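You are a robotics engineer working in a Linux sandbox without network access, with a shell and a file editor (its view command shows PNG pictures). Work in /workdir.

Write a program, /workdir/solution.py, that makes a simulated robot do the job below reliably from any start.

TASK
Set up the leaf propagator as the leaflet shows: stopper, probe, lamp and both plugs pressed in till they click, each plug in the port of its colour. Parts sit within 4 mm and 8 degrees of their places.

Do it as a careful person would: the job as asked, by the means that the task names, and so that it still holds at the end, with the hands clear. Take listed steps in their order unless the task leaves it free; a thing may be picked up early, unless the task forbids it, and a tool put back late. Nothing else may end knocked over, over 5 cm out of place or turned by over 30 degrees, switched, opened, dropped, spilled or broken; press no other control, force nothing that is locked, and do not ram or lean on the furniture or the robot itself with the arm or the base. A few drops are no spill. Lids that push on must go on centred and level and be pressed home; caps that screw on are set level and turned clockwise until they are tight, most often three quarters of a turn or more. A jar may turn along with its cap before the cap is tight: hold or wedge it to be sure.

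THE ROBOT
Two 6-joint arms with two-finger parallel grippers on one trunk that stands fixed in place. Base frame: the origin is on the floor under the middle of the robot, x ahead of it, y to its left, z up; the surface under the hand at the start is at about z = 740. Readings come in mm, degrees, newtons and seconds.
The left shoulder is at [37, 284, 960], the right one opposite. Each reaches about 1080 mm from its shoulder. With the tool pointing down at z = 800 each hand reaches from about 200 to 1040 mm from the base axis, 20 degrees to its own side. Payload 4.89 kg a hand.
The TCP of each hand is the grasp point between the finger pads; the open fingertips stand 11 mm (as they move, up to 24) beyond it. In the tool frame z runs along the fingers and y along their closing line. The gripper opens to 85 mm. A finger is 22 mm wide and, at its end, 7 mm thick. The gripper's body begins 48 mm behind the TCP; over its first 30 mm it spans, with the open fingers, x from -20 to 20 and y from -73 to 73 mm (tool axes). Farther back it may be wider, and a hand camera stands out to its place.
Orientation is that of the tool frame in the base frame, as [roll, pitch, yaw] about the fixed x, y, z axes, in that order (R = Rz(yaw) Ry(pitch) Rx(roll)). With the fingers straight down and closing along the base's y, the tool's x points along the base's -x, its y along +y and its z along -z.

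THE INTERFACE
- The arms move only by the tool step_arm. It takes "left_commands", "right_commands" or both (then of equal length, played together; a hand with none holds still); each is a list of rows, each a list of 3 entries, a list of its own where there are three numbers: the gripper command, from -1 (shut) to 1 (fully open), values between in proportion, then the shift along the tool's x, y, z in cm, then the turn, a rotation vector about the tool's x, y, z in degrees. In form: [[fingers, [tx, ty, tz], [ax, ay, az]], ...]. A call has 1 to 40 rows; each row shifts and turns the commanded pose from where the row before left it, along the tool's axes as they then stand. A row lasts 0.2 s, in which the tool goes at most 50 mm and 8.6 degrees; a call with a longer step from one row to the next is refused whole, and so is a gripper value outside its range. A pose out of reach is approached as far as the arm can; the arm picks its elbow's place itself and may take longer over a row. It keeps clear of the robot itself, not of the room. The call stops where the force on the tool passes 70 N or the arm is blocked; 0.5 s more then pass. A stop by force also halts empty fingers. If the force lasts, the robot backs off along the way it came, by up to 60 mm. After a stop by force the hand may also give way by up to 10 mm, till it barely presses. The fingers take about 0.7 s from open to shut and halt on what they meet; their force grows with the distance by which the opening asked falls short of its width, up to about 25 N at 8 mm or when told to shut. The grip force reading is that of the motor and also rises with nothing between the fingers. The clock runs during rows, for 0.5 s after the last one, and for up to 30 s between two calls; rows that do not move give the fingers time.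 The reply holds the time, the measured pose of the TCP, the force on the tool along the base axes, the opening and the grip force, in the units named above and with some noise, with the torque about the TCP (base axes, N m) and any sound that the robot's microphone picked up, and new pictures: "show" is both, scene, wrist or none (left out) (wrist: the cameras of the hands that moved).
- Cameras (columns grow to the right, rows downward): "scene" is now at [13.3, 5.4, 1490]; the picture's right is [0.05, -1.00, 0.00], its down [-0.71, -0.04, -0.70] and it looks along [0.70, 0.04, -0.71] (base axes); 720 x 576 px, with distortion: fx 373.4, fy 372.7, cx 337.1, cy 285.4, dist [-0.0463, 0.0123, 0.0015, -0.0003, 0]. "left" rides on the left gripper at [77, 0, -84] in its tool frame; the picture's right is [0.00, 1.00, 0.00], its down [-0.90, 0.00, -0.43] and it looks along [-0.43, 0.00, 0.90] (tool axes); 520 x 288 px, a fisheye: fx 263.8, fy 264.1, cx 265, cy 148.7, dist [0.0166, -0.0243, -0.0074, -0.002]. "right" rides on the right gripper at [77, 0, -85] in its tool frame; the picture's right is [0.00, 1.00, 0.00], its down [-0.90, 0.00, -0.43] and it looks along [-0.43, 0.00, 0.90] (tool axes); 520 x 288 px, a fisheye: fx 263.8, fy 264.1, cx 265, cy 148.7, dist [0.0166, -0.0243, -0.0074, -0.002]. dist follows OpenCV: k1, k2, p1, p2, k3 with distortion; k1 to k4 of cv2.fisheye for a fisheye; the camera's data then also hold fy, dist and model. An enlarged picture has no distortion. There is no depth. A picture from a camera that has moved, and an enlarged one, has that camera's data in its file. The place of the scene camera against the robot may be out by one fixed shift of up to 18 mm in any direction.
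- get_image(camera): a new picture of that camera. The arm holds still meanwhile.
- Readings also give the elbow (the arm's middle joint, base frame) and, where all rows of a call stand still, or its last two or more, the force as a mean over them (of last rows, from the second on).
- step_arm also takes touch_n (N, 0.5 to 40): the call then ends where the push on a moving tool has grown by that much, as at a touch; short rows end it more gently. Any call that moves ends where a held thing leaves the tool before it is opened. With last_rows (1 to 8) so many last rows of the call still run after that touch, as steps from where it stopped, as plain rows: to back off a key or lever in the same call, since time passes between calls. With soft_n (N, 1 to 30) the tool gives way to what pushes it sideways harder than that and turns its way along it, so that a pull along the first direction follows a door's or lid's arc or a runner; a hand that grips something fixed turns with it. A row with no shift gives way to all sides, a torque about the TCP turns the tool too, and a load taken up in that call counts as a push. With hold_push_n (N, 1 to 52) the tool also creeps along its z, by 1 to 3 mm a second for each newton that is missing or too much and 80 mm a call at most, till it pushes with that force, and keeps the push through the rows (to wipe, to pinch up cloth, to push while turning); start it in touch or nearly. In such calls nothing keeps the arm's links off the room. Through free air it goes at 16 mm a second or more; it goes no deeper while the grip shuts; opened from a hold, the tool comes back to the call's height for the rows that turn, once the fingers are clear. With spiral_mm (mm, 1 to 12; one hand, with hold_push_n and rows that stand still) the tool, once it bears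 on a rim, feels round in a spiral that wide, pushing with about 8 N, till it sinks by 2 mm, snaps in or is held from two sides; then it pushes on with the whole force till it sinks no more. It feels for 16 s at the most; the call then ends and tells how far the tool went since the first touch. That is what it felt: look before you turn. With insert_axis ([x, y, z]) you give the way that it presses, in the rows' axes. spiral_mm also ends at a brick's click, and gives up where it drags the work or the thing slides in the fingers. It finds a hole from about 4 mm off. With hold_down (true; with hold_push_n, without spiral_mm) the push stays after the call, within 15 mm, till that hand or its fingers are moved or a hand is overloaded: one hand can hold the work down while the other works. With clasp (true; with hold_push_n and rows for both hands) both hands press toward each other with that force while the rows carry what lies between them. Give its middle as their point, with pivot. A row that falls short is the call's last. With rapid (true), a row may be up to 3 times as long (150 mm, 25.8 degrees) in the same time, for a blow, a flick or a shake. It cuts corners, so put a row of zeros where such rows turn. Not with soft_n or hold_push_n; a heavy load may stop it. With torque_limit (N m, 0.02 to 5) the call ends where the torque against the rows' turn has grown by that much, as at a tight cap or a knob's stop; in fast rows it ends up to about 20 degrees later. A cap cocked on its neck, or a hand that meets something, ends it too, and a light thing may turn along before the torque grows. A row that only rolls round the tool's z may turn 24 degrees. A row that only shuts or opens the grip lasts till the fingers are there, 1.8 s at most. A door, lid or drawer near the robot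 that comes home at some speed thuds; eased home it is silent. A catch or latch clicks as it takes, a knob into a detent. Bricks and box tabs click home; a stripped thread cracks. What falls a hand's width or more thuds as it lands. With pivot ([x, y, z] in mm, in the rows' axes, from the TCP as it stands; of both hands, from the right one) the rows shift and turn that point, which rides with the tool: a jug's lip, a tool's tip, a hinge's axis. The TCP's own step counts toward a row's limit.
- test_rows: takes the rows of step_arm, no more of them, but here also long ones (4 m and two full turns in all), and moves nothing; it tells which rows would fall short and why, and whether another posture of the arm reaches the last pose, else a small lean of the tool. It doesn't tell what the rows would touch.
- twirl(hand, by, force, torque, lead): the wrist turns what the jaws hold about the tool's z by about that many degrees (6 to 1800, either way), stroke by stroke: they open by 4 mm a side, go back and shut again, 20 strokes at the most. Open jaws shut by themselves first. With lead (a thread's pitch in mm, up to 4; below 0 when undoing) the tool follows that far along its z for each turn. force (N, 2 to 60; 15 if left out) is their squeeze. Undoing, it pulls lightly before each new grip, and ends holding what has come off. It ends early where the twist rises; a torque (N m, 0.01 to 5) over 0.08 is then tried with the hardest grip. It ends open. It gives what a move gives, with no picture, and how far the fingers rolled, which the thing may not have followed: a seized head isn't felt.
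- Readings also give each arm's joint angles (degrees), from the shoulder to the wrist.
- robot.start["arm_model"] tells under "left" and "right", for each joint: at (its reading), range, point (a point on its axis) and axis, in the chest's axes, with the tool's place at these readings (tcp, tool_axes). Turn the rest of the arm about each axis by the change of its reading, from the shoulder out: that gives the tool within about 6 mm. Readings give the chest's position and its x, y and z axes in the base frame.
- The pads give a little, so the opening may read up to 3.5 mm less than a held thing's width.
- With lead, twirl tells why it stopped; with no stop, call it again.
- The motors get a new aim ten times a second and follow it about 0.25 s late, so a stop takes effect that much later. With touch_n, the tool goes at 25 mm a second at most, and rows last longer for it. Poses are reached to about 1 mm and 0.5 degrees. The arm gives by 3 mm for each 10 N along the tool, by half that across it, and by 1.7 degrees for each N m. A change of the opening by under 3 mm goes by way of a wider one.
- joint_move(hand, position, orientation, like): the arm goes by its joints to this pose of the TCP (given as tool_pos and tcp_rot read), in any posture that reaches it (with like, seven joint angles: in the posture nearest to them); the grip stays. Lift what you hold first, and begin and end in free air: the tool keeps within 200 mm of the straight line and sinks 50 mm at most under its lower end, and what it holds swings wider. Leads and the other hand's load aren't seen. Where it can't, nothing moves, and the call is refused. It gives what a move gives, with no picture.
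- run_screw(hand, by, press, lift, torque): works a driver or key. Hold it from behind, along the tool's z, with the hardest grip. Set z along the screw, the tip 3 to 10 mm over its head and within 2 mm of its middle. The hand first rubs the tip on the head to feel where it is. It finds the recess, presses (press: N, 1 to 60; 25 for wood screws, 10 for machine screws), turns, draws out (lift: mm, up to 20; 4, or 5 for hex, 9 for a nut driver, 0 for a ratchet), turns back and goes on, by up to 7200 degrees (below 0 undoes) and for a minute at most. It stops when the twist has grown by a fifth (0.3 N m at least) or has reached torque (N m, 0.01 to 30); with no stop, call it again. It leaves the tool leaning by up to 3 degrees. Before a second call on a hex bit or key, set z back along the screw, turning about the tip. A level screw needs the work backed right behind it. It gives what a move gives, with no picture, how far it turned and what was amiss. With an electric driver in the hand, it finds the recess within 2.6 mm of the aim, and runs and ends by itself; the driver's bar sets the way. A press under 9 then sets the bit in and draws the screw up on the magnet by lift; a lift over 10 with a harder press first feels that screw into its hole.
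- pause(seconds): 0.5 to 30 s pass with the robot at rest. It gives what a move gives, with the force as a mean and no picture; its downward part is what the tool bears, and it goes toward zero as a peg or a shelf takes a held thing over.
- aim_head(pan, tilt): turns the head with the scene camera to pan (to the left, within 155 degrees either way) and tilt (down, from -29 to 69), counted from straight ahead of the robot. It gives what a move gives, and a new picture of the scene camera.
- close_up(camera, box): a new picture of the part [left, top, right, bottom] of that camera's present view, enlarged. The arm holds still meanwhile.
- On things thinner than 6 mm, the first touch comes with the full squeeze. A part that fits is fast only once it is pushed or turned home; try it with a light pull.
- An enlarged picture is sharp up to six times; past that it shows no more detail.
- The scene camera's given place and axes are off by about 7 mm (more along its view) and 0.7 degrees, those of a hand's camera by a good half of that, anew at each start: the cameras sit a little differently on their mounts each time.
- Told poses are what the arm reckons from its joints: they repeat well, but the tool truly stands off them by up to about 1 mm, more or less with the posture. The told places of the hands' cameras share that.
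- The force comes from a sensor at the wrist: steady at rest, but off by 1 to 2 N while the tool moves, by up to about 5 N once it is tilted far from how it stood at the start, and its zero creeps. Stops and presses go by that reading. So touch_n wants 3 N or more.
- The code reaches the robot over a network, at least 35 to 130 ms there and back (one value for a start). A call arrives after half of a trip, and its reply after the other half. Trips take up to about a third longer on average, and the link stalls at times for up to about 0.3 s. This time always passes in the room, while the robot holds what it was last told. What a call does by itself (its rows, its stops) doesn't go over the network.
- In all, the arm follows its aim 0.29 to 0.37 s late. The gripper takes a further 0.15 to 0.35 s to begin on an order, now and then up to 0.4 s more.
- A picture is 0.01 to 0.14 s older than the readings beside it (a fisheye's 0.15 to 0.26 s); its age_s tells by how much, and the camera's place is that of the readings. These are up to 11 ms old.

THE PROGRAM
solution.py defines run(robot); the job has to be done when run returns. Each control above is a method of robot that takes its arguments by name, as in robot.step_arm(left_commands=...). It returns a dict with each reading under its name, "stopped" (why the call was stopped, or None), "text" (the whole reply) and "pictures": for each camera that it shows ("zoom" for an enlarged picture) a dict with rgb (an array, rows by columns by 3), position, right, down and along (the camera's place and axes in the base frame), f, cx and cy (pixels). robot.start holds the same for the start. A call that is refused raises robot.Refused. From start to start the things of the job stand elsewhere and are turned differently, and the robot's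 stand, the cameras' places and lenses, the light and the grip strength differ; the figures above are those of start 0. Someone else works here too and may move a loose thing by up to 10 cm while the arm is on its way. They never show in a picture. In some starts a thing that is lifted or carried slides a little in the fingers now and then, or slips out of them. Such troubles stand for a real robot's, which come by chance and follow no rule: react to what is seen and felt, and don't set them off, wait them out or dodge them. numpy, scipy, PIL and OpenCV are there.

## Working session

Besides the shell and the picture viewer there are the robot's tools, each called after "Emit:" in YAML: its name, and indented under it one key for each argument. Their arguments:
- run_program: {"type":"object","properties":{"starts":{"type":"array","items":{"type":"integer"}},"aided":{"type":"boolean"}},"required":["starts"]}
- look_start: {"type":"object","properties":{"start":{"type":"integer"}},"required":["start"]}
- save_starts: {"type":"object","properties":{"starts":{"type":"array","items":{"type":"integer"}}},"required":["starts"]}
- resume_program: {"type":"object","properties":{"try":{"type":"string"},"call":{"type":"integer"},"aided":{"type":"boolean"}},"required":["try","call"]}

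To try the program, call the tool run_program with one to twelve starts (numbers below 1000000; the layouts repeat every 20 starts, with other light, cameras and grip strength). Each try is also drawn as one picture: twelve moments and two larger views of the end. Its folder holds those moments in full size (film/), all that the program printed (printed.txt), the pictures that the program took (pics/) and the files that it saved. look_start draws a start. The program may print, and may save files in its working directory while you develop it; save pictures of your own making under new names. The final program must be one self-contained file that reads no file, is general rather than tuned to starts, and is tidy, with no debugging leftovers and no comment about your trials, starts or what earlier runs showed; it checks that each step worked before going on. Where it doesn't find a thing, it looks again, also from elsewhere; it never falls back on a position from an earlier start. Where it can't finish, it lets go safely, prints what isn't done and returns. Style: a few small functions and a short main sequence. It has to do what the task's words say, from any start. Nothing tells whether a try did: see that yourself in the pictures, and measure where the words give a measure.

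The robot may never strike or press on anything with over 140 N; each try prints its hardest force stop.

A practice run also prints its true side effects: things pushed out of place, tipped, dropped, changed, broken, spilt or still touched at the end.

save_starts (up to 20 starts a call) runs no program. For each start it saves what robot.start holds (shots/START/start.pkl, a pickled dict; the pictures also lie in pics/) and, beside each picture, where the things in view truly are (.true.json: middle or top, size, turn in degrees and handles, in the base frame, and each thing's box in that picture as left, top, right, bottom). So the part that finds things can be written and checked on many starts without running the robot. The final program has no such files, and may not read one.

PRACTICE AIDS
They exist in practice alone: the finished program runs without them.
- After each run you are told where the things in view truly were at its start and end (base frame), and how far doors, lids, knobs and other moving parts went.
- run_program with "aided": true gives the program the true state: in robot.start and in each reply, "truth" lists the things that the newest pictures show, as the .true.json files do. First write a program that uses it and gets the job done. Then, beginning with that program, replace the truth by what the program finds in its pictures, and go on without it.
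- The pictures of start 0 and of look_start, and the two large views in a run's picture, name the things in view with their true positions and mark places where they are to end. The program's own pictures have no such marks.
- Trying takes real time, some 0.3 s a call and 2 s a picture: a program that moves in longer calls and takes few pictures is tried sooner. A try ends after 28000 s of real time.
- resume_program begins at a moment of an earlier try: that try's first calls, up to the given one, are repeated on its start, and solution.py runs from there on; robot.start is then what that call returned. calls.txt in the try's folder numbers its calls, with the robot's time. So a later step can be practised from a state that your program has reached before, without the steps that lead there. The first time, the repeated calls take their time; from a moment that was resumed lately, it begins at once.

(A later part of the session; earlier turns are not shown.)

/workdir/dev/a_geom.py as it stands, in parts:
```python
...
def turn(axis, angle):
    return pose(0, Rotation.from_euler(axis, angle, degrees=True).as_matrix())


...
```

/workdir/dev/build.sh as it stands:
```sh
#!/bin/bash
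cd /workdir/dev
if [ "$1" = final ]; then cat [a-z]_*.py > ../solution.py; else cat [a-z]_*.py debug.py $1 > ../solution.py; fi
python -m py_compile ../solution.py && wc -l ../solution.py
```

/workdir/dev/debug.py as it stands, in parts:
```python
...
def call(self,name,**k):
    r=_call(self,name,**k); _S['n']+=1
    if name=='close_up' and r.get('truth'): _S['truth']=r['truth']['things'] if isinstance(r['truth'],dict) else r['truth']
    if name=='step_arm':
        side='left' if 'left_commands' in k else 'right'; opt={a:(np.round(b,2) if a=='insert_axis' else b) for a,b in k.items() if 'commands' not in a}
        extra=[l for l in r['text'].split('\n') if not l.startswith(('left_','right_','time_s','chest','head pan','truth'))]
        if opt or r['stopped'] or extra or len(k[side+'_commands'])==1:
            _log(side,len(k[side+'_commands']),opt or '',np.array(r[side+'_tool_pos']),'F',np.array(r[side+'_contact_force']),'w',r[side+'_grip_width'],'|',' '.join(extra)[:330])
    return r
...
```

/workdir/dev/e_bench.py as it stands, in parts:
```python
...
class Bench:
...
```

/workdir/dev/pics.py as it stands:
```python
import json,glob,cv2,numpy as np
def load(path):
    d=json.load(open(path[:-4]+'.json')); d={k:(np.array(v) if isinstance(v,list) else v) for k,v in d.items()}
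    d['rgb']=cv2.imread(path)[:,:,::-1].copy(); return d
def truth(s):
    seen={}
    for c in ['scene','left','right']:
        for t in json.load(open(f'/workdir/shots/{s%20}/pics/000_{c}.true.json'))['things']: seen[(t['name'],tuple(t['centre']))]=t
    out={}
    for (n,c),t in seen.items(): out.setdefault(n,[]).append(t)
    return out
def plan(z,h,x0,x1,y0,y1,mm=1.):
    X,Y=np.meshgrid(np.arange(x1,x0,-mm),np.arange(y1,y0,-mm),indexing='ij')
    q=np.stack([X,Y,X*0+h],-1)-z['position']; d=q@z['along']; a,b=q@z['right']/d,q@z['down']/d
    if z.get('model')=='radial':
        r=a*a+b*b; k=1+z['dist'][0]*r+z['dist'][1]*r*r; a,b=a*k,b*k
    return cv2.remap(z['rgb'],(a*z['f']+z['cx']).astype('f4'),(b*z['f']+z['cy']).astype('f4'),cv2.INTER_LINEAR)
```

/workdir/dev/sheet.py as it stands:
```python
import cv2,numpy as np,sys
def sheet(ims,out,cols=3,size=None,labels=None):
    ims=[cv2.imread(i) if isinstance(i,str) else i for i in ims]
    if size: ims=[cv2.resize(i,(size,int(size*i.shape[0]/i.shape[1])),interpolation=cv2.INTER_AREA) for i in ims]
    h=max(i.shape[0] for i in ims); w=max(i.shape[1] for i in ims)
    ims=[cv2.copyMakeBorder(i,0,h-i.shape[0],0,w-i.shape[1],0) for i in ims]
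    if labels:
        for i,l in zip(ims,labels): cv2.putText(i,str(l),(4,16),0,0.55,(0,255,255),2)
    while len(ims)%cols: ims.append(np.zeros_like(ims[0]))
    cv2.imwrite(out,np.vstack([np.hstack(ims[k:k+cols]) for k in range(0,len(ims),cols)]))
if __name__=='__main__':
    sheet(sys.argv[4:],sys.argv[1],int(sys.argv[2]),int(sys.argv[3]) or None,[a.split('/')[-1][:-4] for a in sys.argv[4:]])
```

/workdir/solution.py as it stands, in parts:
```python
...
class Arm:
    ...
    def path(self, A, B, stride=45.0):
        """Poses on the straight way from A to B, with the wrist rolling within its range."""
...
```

```bash
cd /workdir; cat > dev/log.sh <<'E'
#!/bin/bash
# log.sh RUN [from] [to] [width]
sed 's/[a-z]* joints allow a turn[^]]*\]//; s/the commanded pose now lies on.*got//; s/the force on the tool changed by as much as was asked;/TOUCH/' /workdir/runs/$1*/printed.txt | awk -v a=${2:-0} -v b=${3:-99999} '{ if (match($0,/^\[[0-9]+/)) n=substr($0,2,RLENGTH-1)+0; if (n>=a && n<=b) print }' | grep -Ev '^\[[0-9]+ [0-9]+s\] (left|right) [0-9]+  \[.*\| *$' | cut -c1-${4:-230}
E
chmod +x dev/log.sh; sed -i "s/if opt or r\['stopped'\] or extra or len(k\[side+'_commands'\])==1:/if True:/; s/extra=\[l for l in r\['text'\].split('\\\\n') if not l.startswith((/extra=[l for l in r['text'].split('\\\\n') if 'joints allow' not in l and not l.startswith((/" dev/debug.py; dev/log.sh 013 0 190
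```

```text
[15 99s] calibrated left [-0.7 -0.8 -0.2] [598.   36.1 739.5] yaw -89.5 tilt 0.0 true [598.0, 35.0, 755.0] yaw -90.0 tilt 0 err [-0.   1.1 -0.5]
[25 132s] calibrated right [-2.4  2.9 -3.7] [598.3  36.2 740. ] yaw -89.8 tilt 0.0 true [598.0, 35.0, 755.0] yaw -90.0 tilt 0 err [ 0.3  1.2 -0. ]
[28 143s] see lamp True 0.94 [ 730.3 -150.9  772.2] yaw -94.1 tilt 2.0 true [670.0, -147.0, 835.0] yaw -94.0 tilt 2 err [-0.5  0.5 -0. ]
[32 153s] see stopper False 0.00 [817.5 377.3 820.2] yaw 94.9 tilt 89.9 true [726.0, -382.0, 774.0] yaw -94.0 tilt 0 err [ 91.6 757.   46.3]
[34 156s] see stopper False 0.15 [817.5 377.3 820.2] yaw 94.9 tilt 89.9 true [726.0, -382.0, 774.0] yaw -94.0 tilt 0 err [ 91.6 757.   46.3]
[45 177s] see stopper True 1.00 [ 726.6 -381.2  771.6] yaw 0.0 tilt 2.4 true [726.0, -382.0, 774.0] yaw -94.0 tilt 0 err [ 0.5  0.8 -0.1]
[48 182s] see probe True 0.85 [ 633.6 -370.8  749.5] yaw 8.1 tilt 79.1 true [629.0, -372.0, 748.0] yaw -97.0 tilt 78 err [-0.2  0.6  2.5]
[51 187s] see blue plug True 0.94 [ 694.8 -339.   772.3] yaw -180.0 tilt 0.8 true [695.0, -340.0, 779.0] yaw -89.0 tilt 0 err [-0.3  1.  -0.2]
[54 193s] see yellow plug True 0.93 [ 704.2 -219.1  772.3] yaw 175.0 tilt 0.7 true [704.0, -220.0, 779.0] yaw -94.0 tilt 0 err [ 0.1  0.9 -0.2]
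[54 193s] === install grid
[58 201s] see grid True 0.99 [677.6 231.  739.9] yaw 86.6 tilt 0.2 true [678.0, 230.0, 750.0] yaw 176.0 tilt 0 err [-0.4  1.  -0.1]
[58 203s] plan grid left roll -2 lean 15 (180,)
[62 209s] see grid True 1.00 [678.2 231.2 740. ] yaw 86.6 tilt 0.4 true [678.0, 230.0, 750.0] yaw 176.0 tilt 0 err [0.2 1.2 0. ]
[65 215s] left 8 {'touch_n': 6} [653.2 232.4 769.3] F [-0.8  0.1  0.9] w 43.2 | 
grid: the fingers did not close on the grid
[72 226s] see grid True 1.00 [734.2 277.7 739.4] yaw 87.1 tilt 0.2 true [736.0, 276.0, 750.0] yaw 177.0 tilt 0 err [-1.7  1.7 -0.6]
[72 226s] plan grid left roll 2 lean 15 (180,)
[76 233s] see grid True 1.00 [735.2 277.1 739.9] yaw 87.1 tilt 0.4 true [736.0, 276.0, 750.0] yaw 177.0 tilt 0 err [-0.8  1.1 -0.1]
[79 237s] left 8 {'touch_n': 6} [711.  277.9 769.8] F [-0.5  0.1  0.1] w 42.8 | 
[85 253s] aim grid 0.91 held moved [ 0.3  0.1 -0.1] [ 0.2 -0.  -0.2] holder moved [ 0.6 -0.2  0.2] true [584.0, 71.0, 794.0] yaw -180.0 tilt 0 err [0.4 0.8 0.7] | holder true [598.0, 35.0, 755.0] yaw -90.0 tilt 0 err [0.9 1.  0.2]
[87 259s] left 15 {'touch_n': 4} [560.7  70.3 781.9] F [-0.9  0.5  0.7] w 23.6 |  stopped in row 15 (left hand): TOUCH 
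[93 269s] see grid True 0.98 [584.3  70.8 752. ] yaw 90.4 tilt 0.4 true [585.0, 70.0, 762.0] yaw -180.0 tilt 0 err [-0.6  0.8  0. ]
[93 269s] === install cell
[96 275s] see cell True 0.79 [355.5 359.7 740.1] yaw 78.6 tilt 0.4 true [355.0, 359.0, 765.0] yaw 168.0 tilt 0 err [ 0.3  0.6 -0.9]
[96 276s] plan cell left roll 26 lean 0 (0,)
[100 281s] see cell True 0.76 [355.5 358.8 740.1] yaw 78.6 tilt 0.4 true [355.0, 359.0, 765.0] yaw 168.0 tilt 0 err [ 0.3 -0.2 -0.9]
[103 287s] left 8 {'touch_n': 6} [354.9 358.5 786.9] F [-0.2 -0.6  0.3] w 60.0 | 
[109 305s] aim cell 0.53 held moved [ 0.1 -0.2 -1. ] [ 0.1  0.3 -0.1] holder moved [ 0.1 -0.1  0.1] true [616.0, 39.0, 813.0] yaw 180.0 tilt 1 err [-0.1  0.9 -0.9] | holder true [585.0, 70.0, 762.0] yaw -180.0 tilt 0 err [-0.6  0.
[111 311s] left 15 {'touch_n': 4} [616.2  39.6 798.8] F [ 0.  -0.3  0.9] w 39.6 |  stopped in row 15 (left hand): TOUCH 
[117 321s] see cell True 0.86 [615.7  39.5 752.3] yaw 90.4 tilt 0.1 true [616.0, 39.0, 777.0] yaw 180.0 tilt 0 err [-0.3  0.5 -0.7]
[117 321s] === install cell
[120 326s] see cell True 0.76 [437.8 130.7 739.8] yaw 83.3 tilt 0.2 true [438.0, 130.0, 765.0] yaw -7.0 tilt 0 err [-0.2  0.7 -1.2]
[120 327s] plan cell left roll -14 lean 0 (0,)
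[124 333s] see cell True 0.70 [438.1 130.5 740. ] yaw 83.2 tilt 0.3 true [438.0, 130.0, 765.0] yaw -7.0 tilt 0 err [ 0.   0.6 -1. ]
[127 337s] left 7 {'touch_n': 6} [437.9 130.5 787.6] F [-0.4 -0.3  0.5] w 60.4 | 
[133 350s] aim cell 0.63 held moved [-0.2 -0.1 -0.2] [ 0.  -0.2 -0.1] holder moved [-0.1  0.4 -0. ] true [554.0, 38.0, 811.0] yaw 0.0 tilt 0 err [ 0.1  0.9 -0.4] | holder true [585.0, 70.0, 762.0] yaw -180.0 tilt 0 err [-0.7  1.  
[135 356s] left 16 {'touch_n': 4} [554.5  39.5 799.5] F [-0.1 -0.1  1.1] w 39.6 |  stopped in row 16 (left hand): TOUCH 
[141 366s] see cell True 0.84 [554.1  39.6 752.4] yaw 90.5 tilt 0.3 true [554.0, 39.0, 777.0] yaw 0.0 tilt 0 err [ 0.2  0.5 -0.6]
[141 366s] === install cell
[144 371s] see cell True 0.61 [559.7 265.4 739.6] yaw 88.3 tilt 0.2 true [560.0, 265.0, 765.0] yaw 88.0 tilt 0 err [-0.4  0.4 -1.4]
[144 371s] plan cell left roll 89 lean 0 (0,)
[148 379s] see cell True 0.89 [558.8 264.6 740.2] yaw 88.3 tilt 0.4 true [560.0, 265.0, 765.0] yaw 88.0 tilt 0 err [-1.2 -0.3 -0.8]
[151 384s] left 8 {'touch_n': 6} [558.4 264.  787.7] F [-0.1  0.1  0.3] w 60.4 | 
[154 390s] left 8  [614.8 104.4 849.4] F [-0.8  0.1  0.2] w 0.0 |  stopped in row 8 (left hand): the held thing left the tool; the commanded pose is now the measured one
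cell: the left hand fell short: stopped in row 8 (left hand): the held thing left the tool; the commanded pose is now the measured one
[160 401s] see cell False 0.06 [614.3 104.3 802. ] yaw 90.7 tilt 0.6 true [616.0, 39.0, 777.0] yaw 180.0 tilt 0 err [-1.4 65.4 49. ]
[162 405s] see cell False 0.12 [614.3 104.3 802. ] yaw 90.7 tilt 0.6 true [616.0, 39.0, 777.0] yaw 180.0 tilt 0 err [-1.4 65.4 49. ]
[168 417s] see cell False 0.02 [605.6 143.7 740. ] yaw 45.1 tilt 0.0 true [624.0, 175.0, 758.0] yaw 90.0 tilt 84 err [-18.4 -31.3   6. ]
[170 421s] see cell False 0.03 [605.6 143.7 740. ] yaw 45.1 tilt 0.0 true [624.0, 175.0, 758.0] yaw 90.0 tilt 84 err [-18.4 -31.3   6. ]
[173 426s] see cell False 0.02 [513.   64.3 740. ] yaw 45.1 tilt 0.0 true [554.0, 39.0, 777.0] yaw 0.0 tilt 0 err [-41.   25.3 -13. ]
[175 430s] see cell False 0.00 [513.   64.3 740. ] yaw 45.1 tilt 0.0 true [554.0, 39.0, 777.0] yaw 0.0 tilt 0 err [-41.   25.3 -13. ]
[184 450s] see cell False 0.01 [523.2  68.1 740. ] yaw 33.2 tilt 0.0 true [554.0, 39.0, 777.0] yaw 0.0 tilt 0 err [-30.8  29.1 -13. ]
[186 454s] see cell False 0.00 [523.2  68.1 740. ] yaw 33.2 tilt 0.0 true [554.0, 39.0, 777.0] yaw 0.0 tilt 0 err [-30.8  29.1 -13. ]
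[189 461s] see cell False 0.06 [584.2 151.5 740. ] yaw 6.3 tilt 0.0 true [624.0, 175.0, 758.0] yaw 90.0 tilt 84 err [-39.8 -23.5   6. ]
```

```bash
cd /workdir; sed 's/[a-z]* joints allow a turn[^]]*\]//' runs/013*/printed.txt | sed -n '/^\[14[4-9]/,/^\[160/p' | cut -c1-260; sed -n '148,158p' runs/013*/calls.txt; python dev/sheet.py /tmp/a.png 3 480 runs/013*/d148.jpg runs/013*/d160.jpg runs/013*/d162.jpg runs/013*/d168.jpg runs/013*/d109.jpg runs/013*/d144.jpg
```

```text
[144 371s] see cell True 0.61 [559.7 265.4 739.6] yaw 88.3 tilt 0.2 true [560.0, 265.0, 765.0] yaw 88.0 tilt 0 err [-0.4  0.4 -1.4]
[144 371s] plan cell left roll 89 lean 0 (0,)
[145 375s] left 15  [559.5 265.4 866.6] F [-0.4 -0.3 -0.7] w 85.2 | 
[146 377s] left 1  [559.5 265.4 866.6] F [-0.7 -0.2 -0.6] w 60.4 | 
[148 379s] see cell True 0.89 [558.8 264.6 740.2] yaw 88.3 tilt 0.4 true [560.0, 265.0, 765.0] yaw 88.0 tilt 0 err [-1.2 -0.3 -0.8]
[149 380s] left 2  [559.2 265.6 847.9] F [-0.3 -0.1  0.7] w 60.4 | 
[150 381s] left 1  [559.3 265.7 847.9] F [-0.3  0.   0.2] w 60.4 | 
[151 384s] left 8 {'touch_n': 6} [558.4 264.  787.7] F [-0.1  0.1  0.3] w 60.4 | 
[152 385s] left 1  [558.8 264.5 787.8] F [-0.6 -0.2 -0.2] w 39.6 | 
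[153 388s] left 8  [558.9 264.4 837.7] F [-0.2  0.  -1.4] w 39.6 | 
[154 390s] left 8  [614.8 104.4 849.4] F [-0.8  0.1  0.2] w 0.0 |  stopped in row 8 (left hand): the held thing left the tool; the commanded pose is now the measured one
cell: the left hand fell short: stopped in row 8 (left hand): the held thing left the tool; the commanded pose is now the measured one
[155 393s] left 1  [614.8 104.6 849.4] F [-0.9 -0.4 -0.1] w 12.0 | 
[156 394s] left 6  [615.3 104.5 899.6] F [-0.2 -0.4 -0.7] w 12.0 | 
[157 395s] left 1  [615.3 104.5 899.6] F [-0.1  0.  -0.8] w 85.2 | 
[158 398s] left 12  [595.5 111.4 946.9] F [ 0.1  0.  -1. ] w 85.2 | 
[160 401s] see cell False 0.06 [614.3 104.3 802. ] yaw 90.7 tilt 0.6 true [616.0, 39.0, 777.0] yaw 180.0 tilt 0 err [-1.4 65.4 49. ]
148 268.8 s close_up
149 270.5 s step_arm
150 271.5 s step_arm
151 274.8 s step_arm
152 276.9 s step_arm
153 279.2 s step_arm
154 281.7 s step_arm
155 283.8 s step_arm
156 285.7 s step_arm
157 287.5 s step_arm
158 291.2 s step_arm
```

View /tmp/a.png

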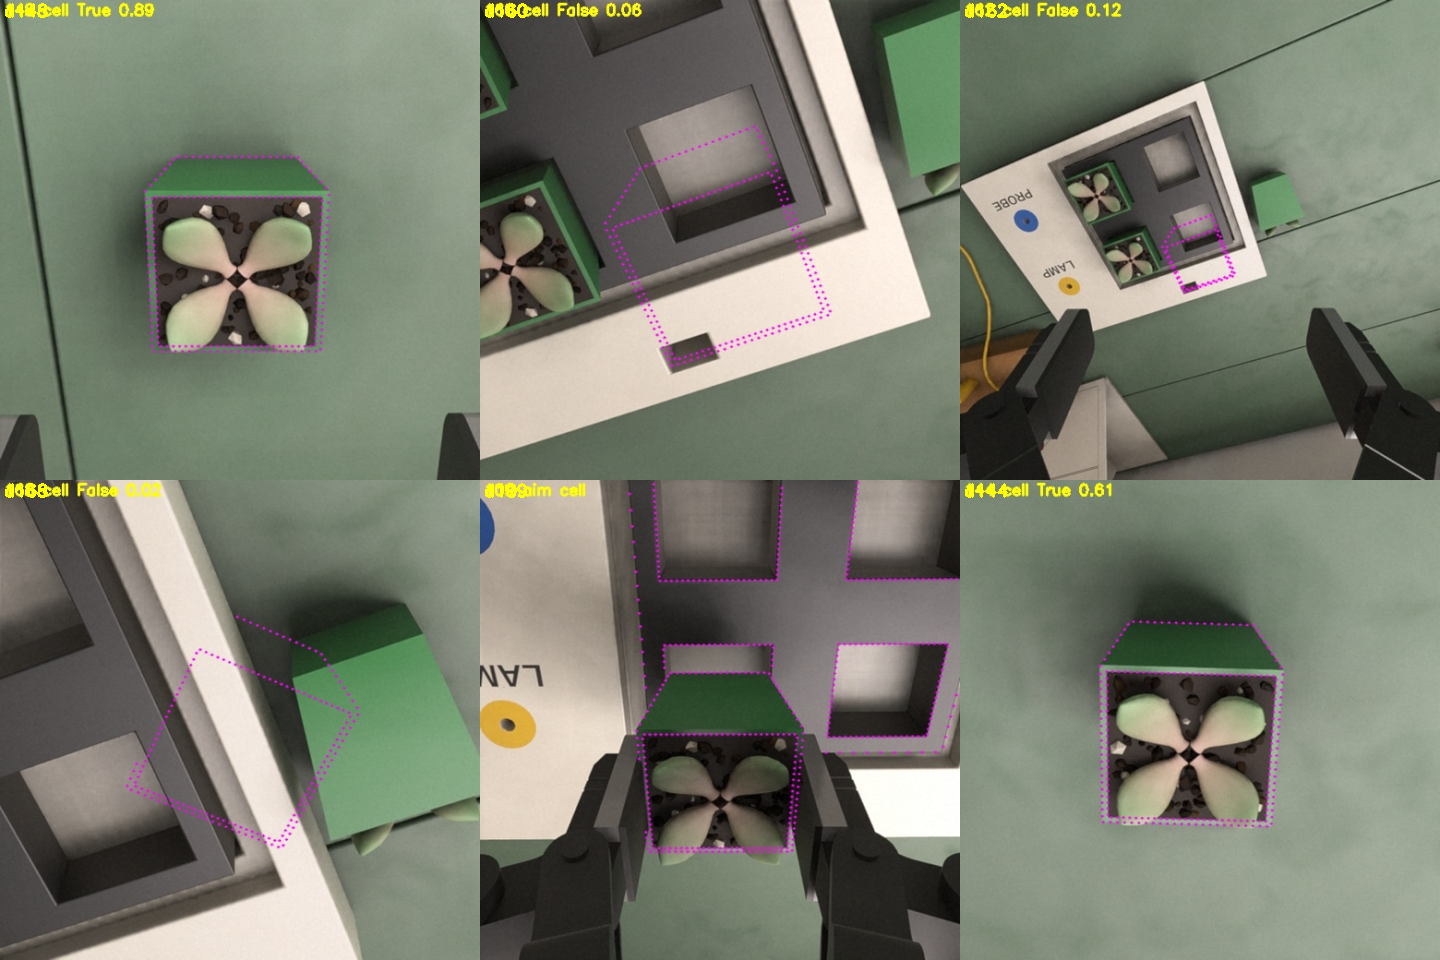

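```bash
cd /workdir; head -c 1800 runs/012*/printed.txt; echo; cat runs/012*/solution.py | head -30; python - <<'E'
import sys; sys.path.insert(0,'/workdir/dev')
import pics, numpy as np
for s in range(20):
    t=pics.truth(s); b=t.get('propagator base',[{'centre':[0,0]}])[0]['centre']
    print(s,b[:2],'cells',[c['centre'][:2] for c in t.get('leaf cutting cell',[])],'grid',[c['centre'][:2] for c in t.get('cell grid',[])],'dome',[c['centre'][:2] for c in t.get('clear dome',[])])
print({k:v[0].get('size') for k,v in pics.truth(0).items()})
E
```

```text
400 360 770 224 ['stopped', 'every row is in reach', 'truth', 'pictures'] every row is in reach
355 359 770 178 ['stopped', 'every row is in reach', 'truth', 'pictures'] every row is in reach
320 380 770 137 ['stopped', 'left hand would fall short', 'truth', 'pictures'] left hand would fall short: row 1 (row 1: the arm would meet the robot's body; short by 12.0 mm and 0.0 degrees; no clear posture reaches the last pose from here; it does with the tool turned by [-11.0, 11.0, 0.0] degrees about the base axes)
290 400 770 102 ['stopped', 'left hand would fall short', 'truth', 'pictures'] left hand would fall short: row 1 (row 1: the arm would meet the robot's body; short by 50.0 mm and 0.0 degrees; another posture of the arm reaches the last pose)
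260 420 770 71 ['stopped', 'left hand would fall short', 'truth', 'pictures'] left hand would fall short: row 1 (row 1: the arm would meet the robot's body; short by 79.0 mm and 0.0 degrees; another posture of the arm reaches the last pose)
355 359 880 235 ['stopped', 'every row is in reach', 'truth', 'pictures'] every row is in reach
320 380 880 206 ['stopped', 'every row is in reach', 'truth', 'pictures'] every row is in reach
290 400 880 184 ['stopped', 'every row is in reach', 'truth', 'pictures'] every row is in reach
320 380 1000 309 ['stopped', 'every row is in reach', 'truth', 'pictures'] every row is in reach

"""Sets up the leaf propagator: grid, cells, dome, stopper, probe, lamp and plugs, in the leaflet's order.

Lengths are in mm and angles in degrees. A pose is a 4 x 4 matrix in the robot's base frame.
"""
from contextlib import suppress
from copy import copy
from dataclasses import dataclass
from functools import cached_property
from itertools import product

import cv2
import numpy as np
from scipy.ndimage import gaussian_filter1d
from scipy.spatial.transform import Rotation

TABLE = 740.0
UP = np.array([0.0, 0.0, 1.0])
DOWN = np.diag([-1.0, 1.0, -1.0, 1.0])


class Trouble(Exception):
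    """A step did not go as it should."""


# ---------------------------------------------------------------- geometry

def pose(position, rotation=np.eye(3)):
    result = np.eye(4)
    result[:3, :3], result[:3, 3] = rotation, position
    return result
0 [749.0, -15.0] cells [[612.0, 371.0], [573.0, 86.0], [936.0, 285.0], [528.0, 444.0]] grid [[982.0, 94.0]] dome [[799.0, 420.0]]
1 [649.0, -15.0] cells [[607.0, 358.0], [737.0, 153.0], [590.0, 261.0], [374.0, 95.0]] grid [[862.0, 211.0]] dome [[820.0, 465.0]]
2 [599.0, 35.0] cells [[354.0, 417.0], [564.0, 379.0], [408.0, 138.0], [339.0, 238.0]] grid [[826.0, 122.0]] dome [[802.0, 365.0]]
3 [649.0, -65.0] cells [[614.0, 107.0], [734.0, 114.0], [768.0, 227.0], [902.0, 151.0]] grid [[866.0, -31.0]] dome [[420.0, 373.0]]
4 [598.0, 35.0] cells [[525.0, 441.0], [431.0, 262.0], [663.0, 300.0], [861.0, 266.0]] grid [[848.0, 66.0]] dome [[680.0, 443.0]]
5 [649.0, -15.0] cells [[594.0, 407.0], [486.0, 468.0], [477.0, 233.0], [699.0, 161.0]] grid [[862.0, 73.0]] dome [[898.0, 342.0]]
6 [649.0, -65.0] cells [[546.0, 374.0], [484.0, 249.0], [476.0, 161.0], [579.0, 132.0]] grid [[768.0, 194.0]] dome [[693.0, 381.0]]
7 [599.0, 35.0] cells [[546.0, 544.0], [435.0, 344.0], [423.0, 97.0], [596.0, 230.0]] grid [[845.0, 237.0]] dome [[801.0, 469.0]]
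8 [649.0, -65.0] cells [[467.0, 338.0], [520.0, 113.0], [491.0, 199.0], [745.0, 141.0]] grid [[862.0, 72.0]] dome [[735.0, 338.0]]
9 [649.0, -15.0] cells [[472.0, 356.0], [626.0, 484.0], [642.0, 242.0], [682.0, 352.0]] grid [[824.0, 103.0]] dome [[864.0, 333.0]]
10 [648.0, 35.0] cells [[394.0, 259.0], [898.0, 234.0], [553.0, 206.0], [533.0, 387.0]] grid [[899.0, 109.0]] dome [[686.0, 284.0]]
11 [699.0, 35.0] cells [[466.0, 182.0], [736.0, 249.0], [618.0, 353.0], [902.0, 58.0]] grid [[914.0, 208.0]] dome [[875.0, 442.0]]
12 [749.0, -115.0] cells [[712.0, 304.0], [849.0, 144.0], [646.0, 184.0], [690.0, 395.0]] grid [[988.0, 9.0]] dome [[870.0, 302.0]]
13 [598.0, 35.0] cells [[641.0, 423.0], [560.0, 265.0], [355.0, 359.0], [438.0, 130.0]] grid [[678.0, 230.0]] dome [[850.0, 413.0]]
14 [699.0, 35.0] cells [[567.0, 507.0], [509.0, 22.0], [556.0, 193.0], [592.0, 278.0]] grid [[934.0, 179.0]] dome [[810.0, 500.0]]
15 [598.0, 35.0] cells [[471.0, 407.0], [454.0, 171.0], [742.0, 24.0], [811.0, 111.0]] grid [[732.0, 254.0]] dome [[617.0, 471.0]]
16 [0, 0] cells [[634.0, 428.0], [575.0, 296.0], [939.0, 76.0], [714.0, 451.0]] grid [[945.0, -52.0]] dome [[749.0, 260.0]]
17 [699.0, 35.0] cells [[672.0, 219.0], [515.0, 480.0], [597.0, 495.0], [667.0, 314.0]] grid [[931.0, 90.0]] dome [[805.0, 302.0]]
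18 [649.0, -15.0] cells [[676.0, 294.0], [737.0, 144.0], [442.0, -35.0], [449.0, 396.0]] grid [[477.0, 254.0]] dome [[849.0, 281.0]]
19 [649.0, -15.0] cells [[688.0, 239.0], [480.0, 410.0], [486.0, 148.0], [793.0, -45.0]] grid [[913.0, 64.0]] dome [[696.0, 410.0]]
{'cell grid': [116.0, 116.0, 20.0], 'leaf cutting cell': [40.0, 40.0, 49.0], 'clear dome': [132.0, 132.0, 80.0], 'vent stopper': [19.0, 19.0, 27.0], 'blue probe': [16.0, 16.0, 54.0], 'grow lamp': [34.0, 133.0, 169.0], 'yellow plug': [14.0, 14.0, 39.0], 'blue plug': [14.0, 14.0, 39.0], 'lamp lead': None, 'probe lead': None, 'parts block': [275.0, 80.0, 32.0], 'propagator base': [226.0, 183.0, 30.0]}
```

```bash
cd /workdir/dev; cat > /tmp/x.py <<'E'
_tr=Bench.traces
def traces(self,part):
    import itertools
    return itertools.islice(_tr(self,part),3)
Bench.traces=traces
E
./build.sh /tmp/x.py
```

```text
1073 ../solution.py
```

Emit:
run_program:
  starts: [4,7]
  aided: true

```text
start 4: the program ran to its end; ended at 390 s after 206 calls; force stops 0; side effects: none; picture: runs/014_start4/film.png
truly, at the start (base frame, mm): cell grid middle [848.0, 66.0, 750.0], turned -11.0 degrees; leaf cutting cell middle [525.0, 441.0, 765.0], turned 96.0 degrees; leaf cutting cell middle [431.0, 262.0, 765.0], turned 5.0 degrees; leaf cutting cell middle [663.0, 300.0, 765.0], turned 105.0 degrees; leaf cutting cell middle [861.0, 266.0, 765.0], turned -90.0 degrees; clear dome middle [680.0, 443.0, 780.0], turned -93.0 degrees; vent stopper middle [741.0, -361.0, 774.0], turned -86.0 degrees; blue probe middle [556.0, -115.0, 748.0], turned -137.0 degrees; grow lamp middle [651.0, -138.0, 835.0], turned -86.0 degrees; yellow plug middle [695.0, -204.0, 779.0], turned -86.0 degrees;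 blue plug middle [704.0, -324.0, 779.0], turned -86.0 degrees; probe lead middle [564.0, -265.0, 749.0]; parts block middle [710.0, -246.0, 756.0], turned -86.0 degrees; lamp lead middle [603.0, -184.0, 755.0]; propagator leaflet middle [881.0, -323.0, 873.0], turned -89.0 degrees; propagator base middle [598.0, 35.0, 755.0], turned -90.0 degrees
truly, at the end (base frame, mm): cell grid middle [585.0, 70.0, 762.0], turned 0.0 degrees; leaf cutting cell middle [554.0, 39.0, 777.0], turned 90.0 degrees; leaf cutting cell middle [616.0, 39.0, 777.0], turned 0.0 degrees; leaf cutting cell middle [616.0, 102.0, 777.0], turned 90.0 degrees; leaf cutting cell middle [553.0, 100.0, 777.0], turned -90.0 degrees; clear dome middle [680.0, 438.0, 780.0], turned -91.0 degrees; vent stopper middle [741.0, -361.0, 774.0], turned -86.0 degrees; blue probe middle [556.0, -115.0, 748.0], turned -137.0 degrees; grow lamp middle [651.0, -138.0, 835.0], turned -86.0 degrees; yellow plug middle [695.0, -204.0, 779.0], turned -86.0 degrees; blue plug middle [704.0, -324.0, 779.0], turned -86.0 degrees
7] F [ 0.4  0.6 -0.2] w 24.5 | 
[175 451s] left 6  [679.2 442.8 916.8] F [ 0.3  1.  -0.1] w 24.5 | 
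[176 453s] left 1  [679.2 442.8 916.8] F [ 0.2  0.9 -0.4] w 84.8 | 
[177 459s] left 18  [633.8 425.5 996.7] F [ 0.6  0.6 -0.3] w 84.8 | 
[179 462s] see dome True 0.99 [679.2 442.7 740.4] yaw -93.2 tilt 0.1 true [679.0, 443.0, 780.0] yaw -93.0 tilt 0 err [ 0.2 -0.3  0.4]
[179 462s] plan dome left roll 108 lean 0 (0,)
[180 468s] left 18  [678.8 442.1 910.3] F [0.3 0.2 0.5] w 84.8 | 
[181 470s] left 1  [678.9 442.  910.3] F [0.4 0.5 0.4] w 60.0 | 
[183 474s] see dome True 1.00 [679.9 442.2 739.8] yaw -93.1 tilt 0.5 true [679.0, 443.0, 780.0] yaw -93.0 tilt 0 err [ 0.8 -0.5 -0.2]
[184 477s] left 2  [679.3 443.6 888.7] F [ 0.3  0.1 -0.1] w 32.0 | 
[185 478s] left 1  [679.4 443.6 888.8] F [0.3 0.2 0.4] w 32.0 | 
[186 482s] left 7 {'touch_n': 6} [679.6 442.8 829.9] F [0.2 0.3 0.1] w 32.0 | 
[187 484s] left 1  [679.6 442.8 829.9] F [-0.3  0.4  0. ] w 12.0 | 
[188 487s] left 6  [679.5 442.9 867.5] F [ 0.2  0.5 -1.6] w 12.0 | 
dome: no clear way for the left hand
[189 502s] left 1  [679.5 442.9 867.4] F [ 0.6  0.7 -0.2] w 24.5 | 
[190 504s] left 6  [679.  443.7 918. ] F [ 0.2  0.7 -0.7] w 24.5 | 
[191 507s] left 1  [679.  443.7 918. ] F [ 0.6  0.5 -0.3] w 84.8 | 
[192 512s] left 18  [634.9 426.4 995.5] F [ 0.3  0.8 -0.3] w 84.8 | 
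[194 516s] see dome True 0.99 [679.4 443.  740.5] yaw -93.2 tilt 0.1 true [679.0, 443.0, 780.0] yaw -93.0 tilt 0 err [ 0.3 -0.   0.5]
[194 516s] plan dome left roll 108 lean 0 (0,)
[195 522s] left 18  [679.3 442.1 910.6] F [0.9 0.4 0.4] w 84.8 | 
[196 523s] left 1  [679.3 442.1 910.6] F [ 0.7  0.5 -0.3] w 60.0 | 
[198 527s] see dome True 1.00 [679.9 442.3 739.9] yaw -93.1 tilt 0.5 true [679.0, 443.0, 780.0] yaw -93.0 tilt 0 err [ 0.8 -0.4 -0.1]
[199 530s] left 2  [679.2 443.7 889.4] F [0.2 0.9 0.2] w 32.0 | 
[200 531s] left 1  [679.2 443.7 889.4] F [0.3 0.4 0.1] w 32.0 | 
[201 534s] left 8 {'touch_n': 6} [679.7 443.7 828.7] F [0.7 0.5 0.6] w 32.0 | 
[202 536s] left 1  [679.7 443.7 828.8] F [-1.1 -1.2  4.6] w 12.0 | 
[203 539s] left 6  [679.2 443.6 867.8] F [ 0.4  0.5 -1.4] w 12.0 | 
dome: no clear way for the left hand
[204 552s] left 1  [679.2 443.6 867.7] F [ 1.   0.2 -0.1] w 24.5 | 
[205 554s] left 7  [679.1 443.5 916.8] F [ 0.7  0.8 -0.6] w 24.5 | 
[206 556s] left 1  [679.1 443.5 916.8] F [ 0.3  0.8 -0.7] w 85.2 | 
Stopped: the dome could not be put in its place
Not done: dome, stopper, probe, lamp, blue plug, yellow plug
[206 556s] end

start 7: the program ran to its end; ended at 369 s after 226 calls; force stops 0; side effects: none; picture: runs/014_start7/film.png
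truly, at the start (base frame, mm): cell grid middle [845.0, 237.0, 750.0], turned 110.0 degrees; leaf cutting cell middle [546.0, 544.0, 765.0], turned 69.0 degrees; leaf cutting cell middle [435.0, 344.0, 765.0], turned -106.0 degrees; leaf cutting cell middle [423.0, 97.0, 765.0], turned -16.0 degrees; leaf cutting cell middle [596.0, 230.0, 765.0], turned -25.0 degrees; clear dome middle [801.0, 469.0, 780.0], turned 23.0 degrees; vent stopper middle [714.0, -405.0, 774.0], turned -93.0 degrees; blue probe middle [780.0, -27.0, 748.0], turned -157.0 degrees; grow lamp middle [655.0, -171.0, 835.0], turned -93.0 degrees; yellow plug middle [690.0, -243.0, 779.0], turned -93.0 degrees; blue plug middle [683.0, -363.0, 779.0], turned -93.0 degrees; lamp lead middle [602.0, -210.0, 755.0]; probe lead middle [669.0, -189.0, 755.0]; parts block middle [700.0, -286.0, 756.0], turned -93.0 degrees; propagator base middle [599.0, 35.0, 755.0], turned -90.0 degrees; propagator leaflet middle [879.0, -326.0, 873.0], turned -89.0 degrees
truly, at the end (base frame, mm): cell grid middle [585.0, 70.0, 762.0], turned 90.0 degrees; leaf cutting cell middle [617.0, 101.0, 777.0], turned 90.0 degrees; leaf cutting cell middle [616.0, 39.0, 777.0], turned -90.0 degrees; leaf cutting cell middle [554.0, 39.0, 777.0], turned 0.0 degrees; leaf cutting cell middle [554.0, 101.0, 777.0], turned 1.0 degrees; clear dome middle [801.0, 469.0, 780.0], turned 23.0 degrees; vent stopper middle [714.0, -405.0, 774.0], turned -93.0 degrees; blue probe middle [780.0, -27.0, 748.0], turned -157.0 degrees; grow lamp middle [655.0, -171.0, 835.0], turned -93.0 degrees; yellow plug middle [690.0, -243.0, 779.0], turned -93.0 degrees; blue plug middle [683.0, -363.0, 779.0], turned -93.0 degrees; propagator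 base middle [599.0, 35.0, 755.0], turned -90.0 degrees; lamp lead middle [602.0, -210.0, 755.0]; probe lead middle [669.0, -189.0, 755.0]
8  0.1] w 85.3 | 
[192 463s] see cell False 0.01 [514.8  65.2 740. ] yaw 42.1 tilt 0.0 true [554.0, 39.0, 777.0] yaw 0.0 tilt 0 err [-39.2  26.2 -13. ]
[194 467s] see cell True 0.34 [630.7  99.8 739.9] yaw 0.8 tilt 0.0 true [617.0, 101.0, 777.0] yaw 90.0 tilt 0 err [ 13.7  -1.2 -13.1]
[196 471s] see cell True 0.56 [630.4  99.6 740. ] yaw 0.5 tilt 0.1 true [617.0, 101.0, 777.0] yaw 90.0 tilt 0 err [ 13.4  -1.4 -13. ]
cell: no way to take the cell
[197 473s] left 1  [495.5  72.2 884.6] F [-0.5  0.5  0.1] w 85.3 | 
[198 475s] left 7  [495.4  72.1 934.8] F [-0.5  0.2  0.3] w 85.3 | 
[199 476s] left 1  [495.4  72.1 934.7] F [-0.6  0.5  0.2] w 85.3 | 
[200 478s] left 4  [611.3 106.7 883.9] F [-1.2  0.5 -0.2] w 85.3 | 
[202 481s] see cell False 0.38 [630.4  99.6 740. ] yaw 0.5 tilt 0.1 true [617.0, 101.0, 777.0] yaw 90.0 tilt 0 err [ 13.4  -1.4 -13. ]
[204 485s] see cell True 0.30 [622.5  99.  740. ] yaw 0.4 tilt 0.1 true [617.0, 101.0, 777.0] yaw 90.0 tilt 0 err [  5.5  -2.  -13. ]
[206 489s] see cell False 0.31 [622.5  99.  740. ] yaw 0.4 tilt 0.1 true [617.0, 101.0, 777.0] yaw 90.0 tilt 0 err [  5.5  -2.  -13. ]
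[207 492s] left 4  [565.5 123.8 986.6] F [-0.9  0.1 -0.2] w 85.3 | 
[210 498s] left 4  [603.6 105.7 884.7] F [-1.   0.8  0. ] w 85.3 | 
[212 500s] see cell False 0.04 [623.7  99.  740. ] yaw 0.0 tilt 0.0 true [617.0, 101.0, 777.0] yaw 90.0 tilt 0 err [  6.7  -2.  -13. ]
[214 504s] see cell True 0.32 [622.7  99.2 740. ] yaw 0.5 tilt 0.1 true [617.0, 101.0, 777.0] yaw 90.0 tilt 0 err [  5.7  -1.7 -13. ]
[216 507s] see cell False 0.31 [622.7  99.2 740. ] yaw 0.5 tilt 0.1 true [617.0, 101.0, 777.0] yaw 90.0 tilt 0 err [  5.7  -1.7 -13. ]
[217 509s] left 4  [496.   73.  883.6] F [-0.5  0.6  0. ] w 85.3 | 
[219 512s] see cell False 0.02 [515.9  65.1 740. ] yaw 42.1 tilt 0.0 true [554.0, 39.0, 777.0] yaw 0.0 tilt 0 err [-38.1  26.1 -13. ]
[221 516s] see cell True 0.34 [630.   99.6 739.9] yaw 0.9 tilt 0.0 true [617.0, 101.0, 777.0] yaw 90.0 tilt 0 err [ 13.   -1.4 -13.1]
[223 519s] see cell True 0.56 [629.7  99.3 740. ] yaw 0.5 tilt 0.1 true [617.0, 101.0, 777.0] yaw 90.0 tilt 0 err [ 12.7  -1.6 -13. ]
cell: no way to take the cell
[224 521s] left 1  [496.1  73.1 883.5] F [-0.5  0.5  0.2] w 85.3 | 
[225 524s] left 6  [495.9  73.2 934.1] F [-0.7  0.6 -0.1] w 85.3 | 
[226 525s] left 1  [495.9  73.2 933.9] F [-0.8  0.8 -0.2] w 85.3 | 
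Stopped: the cell could not be put in its place
Not done: cell, dome, stopper, probe, lamp, blue plug, yellow plug
[226 525s] end
```

```bash
cd /workdir; dev/log.sh 014_start7 55 190 200 | grep -v "touch_n': 6"; ls runs/014_start7 | tr '\n' ' '
```

```text
[57 168s] aim grid 0.93 held moved [ 0.2 -0.  -0.2] [ 0.1 -0.2 -0.1] holder moved [ 1.  0. -0.] true [584.0, 71.0, 796.0] yaw 90.0 tilt 0 err [ 0.8  0.2 -0.2] | holder true [599.0, 35.0, 755.0] yaw -9
[59 175s] left 14 {'touch_n': 4} [611.2  69.9 781.4] F [-1.   0.5  3.1] w 23.5 | stopped in row 14 (left hand): TOUCH 
[65 187s] see grid True 0.99 [586.5  69.6 751.7] yaw 0.3 tilt 0.1 true [585.0, 70.0, 762.0] yaw 90.0 tilt 0 err [ 1.5 -0.4 -0.3]
[65 187s] === install cell
[68 192s] see cell True 0.90 [425.1  97.1 740.2] yaw 74.3 tilt 0.4 true [423.0, 97.0, 765.0] yaw -16.0 tilt 0 err [ 1.9  0.1 -0.8]
[68 192s] plan cell left roll -10 lean 0 (90,)
[72 198s] see cell True 0.87 [425.   97.2 740.1] yaw 74.3 tilt 0.4 true [423.0, 97.0, 765.0] yaw -16.0 tilt 0 err [ 1.8  0.2 -0.9]
cell: the fingers did not close on the cell
[82 217s] see cell False 0.00 [425.   97.2 740.1] yaw 74.3 tilt 0.4 true [359.0, 37.0, 765.0] yaw -16.0 tilt 0 err [65.8 60.2 -0.9]
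[84 220s] see cell True 0.66 [360.8  35.8 739.8] yaw 74.0 tilt 0.2 true [359.0, 37.0, 765.0] yaw -16.0 tilt 0 err [ 1.8 -1.2 -1.2]
[86 223s] see cell True 0.84 [361.1  35.7 739.9] yaw 74.0 tilt 0.7 true [359.0, 37.0, 765.0] yaw -16.0 tilt 0 err [ 1.9 -1.1 -1.1]
[86 223s] plan cell left roll -20 lean 1 (90,)
[90 230s] see cell True 0.88 [361.3  36.8 739.9] yaw 73.8 tilt 0.4 true [359.0, 37.0, 765.0] yaw -16.0 tilt 0 err [ 2.1 -0.1 -1.1]
[99 251s] aim cell 0.63 held moved [ 0.5 -0.1 -0.1] [-0.  0. -0.] holder moved [ 0.1  0.8 -0. ] true [554.0, 39.0, 811.0] yaw 0.0 tilt 1 err [ 1.3 -0.4 -0.6] | holder true [585.0, 70.0, 762.0] yaw 90.
[101 258s] left 16 {'touch_n': 4} [556.2  39.5 799.4] F [-0.3  0.3  0.9] w 39.7 | stopped in row 16 (left hand): TOUCH 
[107 269s] see cell True 0.88 [555.4  39.2 752.1] yaw 90.4 tilt 0.2 true [554.0, 39.0, 777.0] yaw 0.0 tilt 0 err [ 1.3  0.2 -0.9]
[107 269s] === install cell
[110 276s] see cell True 0.61 [598.2 230.2 739.6] yaw 65.2 tilt 0.5 true [596.0, 230.0, 765.0] yaw -25.0 tilt 0 err [ 2.1  0.3 -1.4]
[110 276s] plan cell left roll 109 lean 0 (90,)
[114 285s] see cell True 0.91 [597.1 229.6 740.3] yaw 65.2 tilt 0.4 true [596.0, 230.0, 765.0] yaw -25.0 tilt 0 err [ 1.2 -0.2 -0.7]
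[123 307s] aim cell 0.54 held moved [ 0.9 -0.   0.1] [-0.   0.3  0. ] holder moved [-0.1 -0.6 -0. ] true [555.0, 103.0, 811.0] yaw 1.0 tilt 1 err [ 0.6 -0.6 -0.1] | holder true [585.0, 70.0, 762.0] ya
[125 315s] left 16 {'touch_n': 4} [555.5  99.9 800. ] F [-0.3  0.2  0.9] w 39.7 | stopped in row 15 (left hand): TOUCH 
[131 328s] see cell True 0.89 [555.8 101.1 752.4] yaw 90.8 tilt 0.3 true [554.0, 101.0, 777.0] yaw 1.0 tilt 0 err [ 1.7 -0.1 -0.6]
[131 328s] === install cell
[134 334s] see cell True 0.77 [437.  343.8 739.7] yaw 73.6 tilt 0.5 true [435.0, 344.0, 765.0] yaw -106.0 tilt 0 err [ 1.8 -0.1 -1.3]
[134 334s] plan cell left roll 26 lean 0 (90,)
[138 341s] see cell True 0.81 [436.9 343.7 740.1] yaw 73.6 tilt 0.5 true [435.0, 344.0, 765.0] yaw -106.0 tilt 0 err [ 1.7 -0.2 -0.9]
[147 368s] aim cell 0.44 held moved [-0.5 -0.1 -0.4] [-0. -0. -0.] holder moved [-0.3  0.3  0. ] true [617.0, 39.0, 811.0] yaw -90.0 tilt 0 err [ 1.4 -0.2 -0.1] | holder true [585.0, 70.0, 762.0] yaw 
[149 375s] left 15 {'touch_n': 4} [617.1  39.6 799.4] F [-0.3  0.2  1.2] w 39.7 | stopped in row 15 (left hand): TOUCH 
[155 385s] see cell True 0.91 [617.   39.4 752.4] yaw 90.7 tilt 0.3 true [616.0, 39.0, 777.0] yaw -90.0 tilt 0 err [ 1.   0.2 -0.6]
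[155 386s] === install cell
[158 392s] see cell True 0.86 [547.9 545.3 739.9] yaw 69.5 tilt 0.6 true [546.0, 544.0, 765.0] yaw 69.0 tilt 0 err [ 1.6  1.3 -1.1]
[158 392s] plan cell left roll 50 lean 1 (90,)
[162 399s] see cell True 0.87 [547.5 544.8 740. ] yaw 69.5 tilt 0.6 true [546.0, 544.0, 765.0] yaw 69.0 tilt 0 err [ 1.2  0.8 -1. ]
[171 422s] aim cell 0.16 held moved [0. 0. 0.] [0. 0. 0.] holder moved [0. 0. 0.] true [616.0, 100.0, 812.0] yaw 90.0 tilt 0 err [ 0.9  0.7 -0.9] | holder true [585.0, 70.0, 762.0] yaw 90.0 tilt 0 err
cell: the cell is not in the fingers as it should be
[177 433s] see cell False 0.01 [617.  100.8 787.1] yaw 90.3 tilt 0.1 true [617.0, 101.0, 777.0] yaw 90.0 tilt 0 err [-0.1 -0.3 34.1]
[179 437s] see cell False 0.01 [617.  100.8 787.1] yaw 90.3 tilt 0.1 true [617.0, 101.0, 777.0] yaw 90.0 tilt 0 err [-0.1 -0.3 34.1]
[185 450s] see cell False 0.00 [623.7  98.5 740. ] yaw 0.0 tilt 0.0 true [617.0, 101.0, 777.0] yaw 90.0 tilt 0 err [  6.7  -2.5 -13. ]
[187 454s] see cell True 0.30 [622.7  99.1 740.1] yaw 0.5 tilt 0.1 true [617.0, 101.0, 777.0] yaw 90.0 tilt 0 err [  5.7  -1.9 -12.9]
[189 458s] see cell False 0.30 [622.7  99.1 740.1] yaw 0.5 tilt 0.1 true [617.0, 101.0, 777.0] yaw 90.0 tilt 0 err [  5.7  -1.9 -12.9]
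calls.txt d028.jpg d031.jpg d034.jpg d037.jpg d040.jpg d044.jpg d048.jpg d057.jpg d065.jpg d068.jpg d072.jpg d082.jpg d084.jpg d086.jpg d090.jpg d099.jpg d107.jpg d110.jpg d114.jpg d123.jpg d131.jpg d134.jpg d138.jpg d147.jpg d155.jpg d158.jpg d162.jpg d171.jpg d177.jpg d179.jpg d185.jpg d187.jpg d189.jpg d192.jpg d194.jpg d196.jpg d202.jpg d204.jpg d206.jpg d212.jpg d214.jpg d216.jpg d219.jpg d221.jpg d223.jpg film film.png pics printed.txt s040_grid.pkl s065_cell.pkl s107_cell.pkl s131_cell.pkl s155_cell.pkl solution.py v028.pkl v031.pkl v034.pkl v037.pkl v040.pkl v044.pkl v048.pkl v057.pkl v065.pkl v068.pkl v072.pkl v082.pkl v084.pkl v086.pkl v090.pkl v099.pkl v107.pkl v110.pkl v114.pkl v123.pkl v131.pkl v134.pkl v138.pkl v147.pkl v155.pkl v158.pkl v162.pkl v171.pkl v177.pkl v179.pkl v185.pkl v187.pkl v189.pkl v192.pkl v194.pkl v196.pkl v202.pkl v204.pkl v206.pkl v212.pkl v214.pkl v216.pkl v219.pkl v221.pkl v223.pkl 
```

```bash
cd /workdir/runs/014_start7; python ../../dev/sheet.py /tmp/a.png 3 500 d171.jpg d147.jpg d123.jpg d110.jpg d177.jpg d155.jpg
```

```text
(no output)
```

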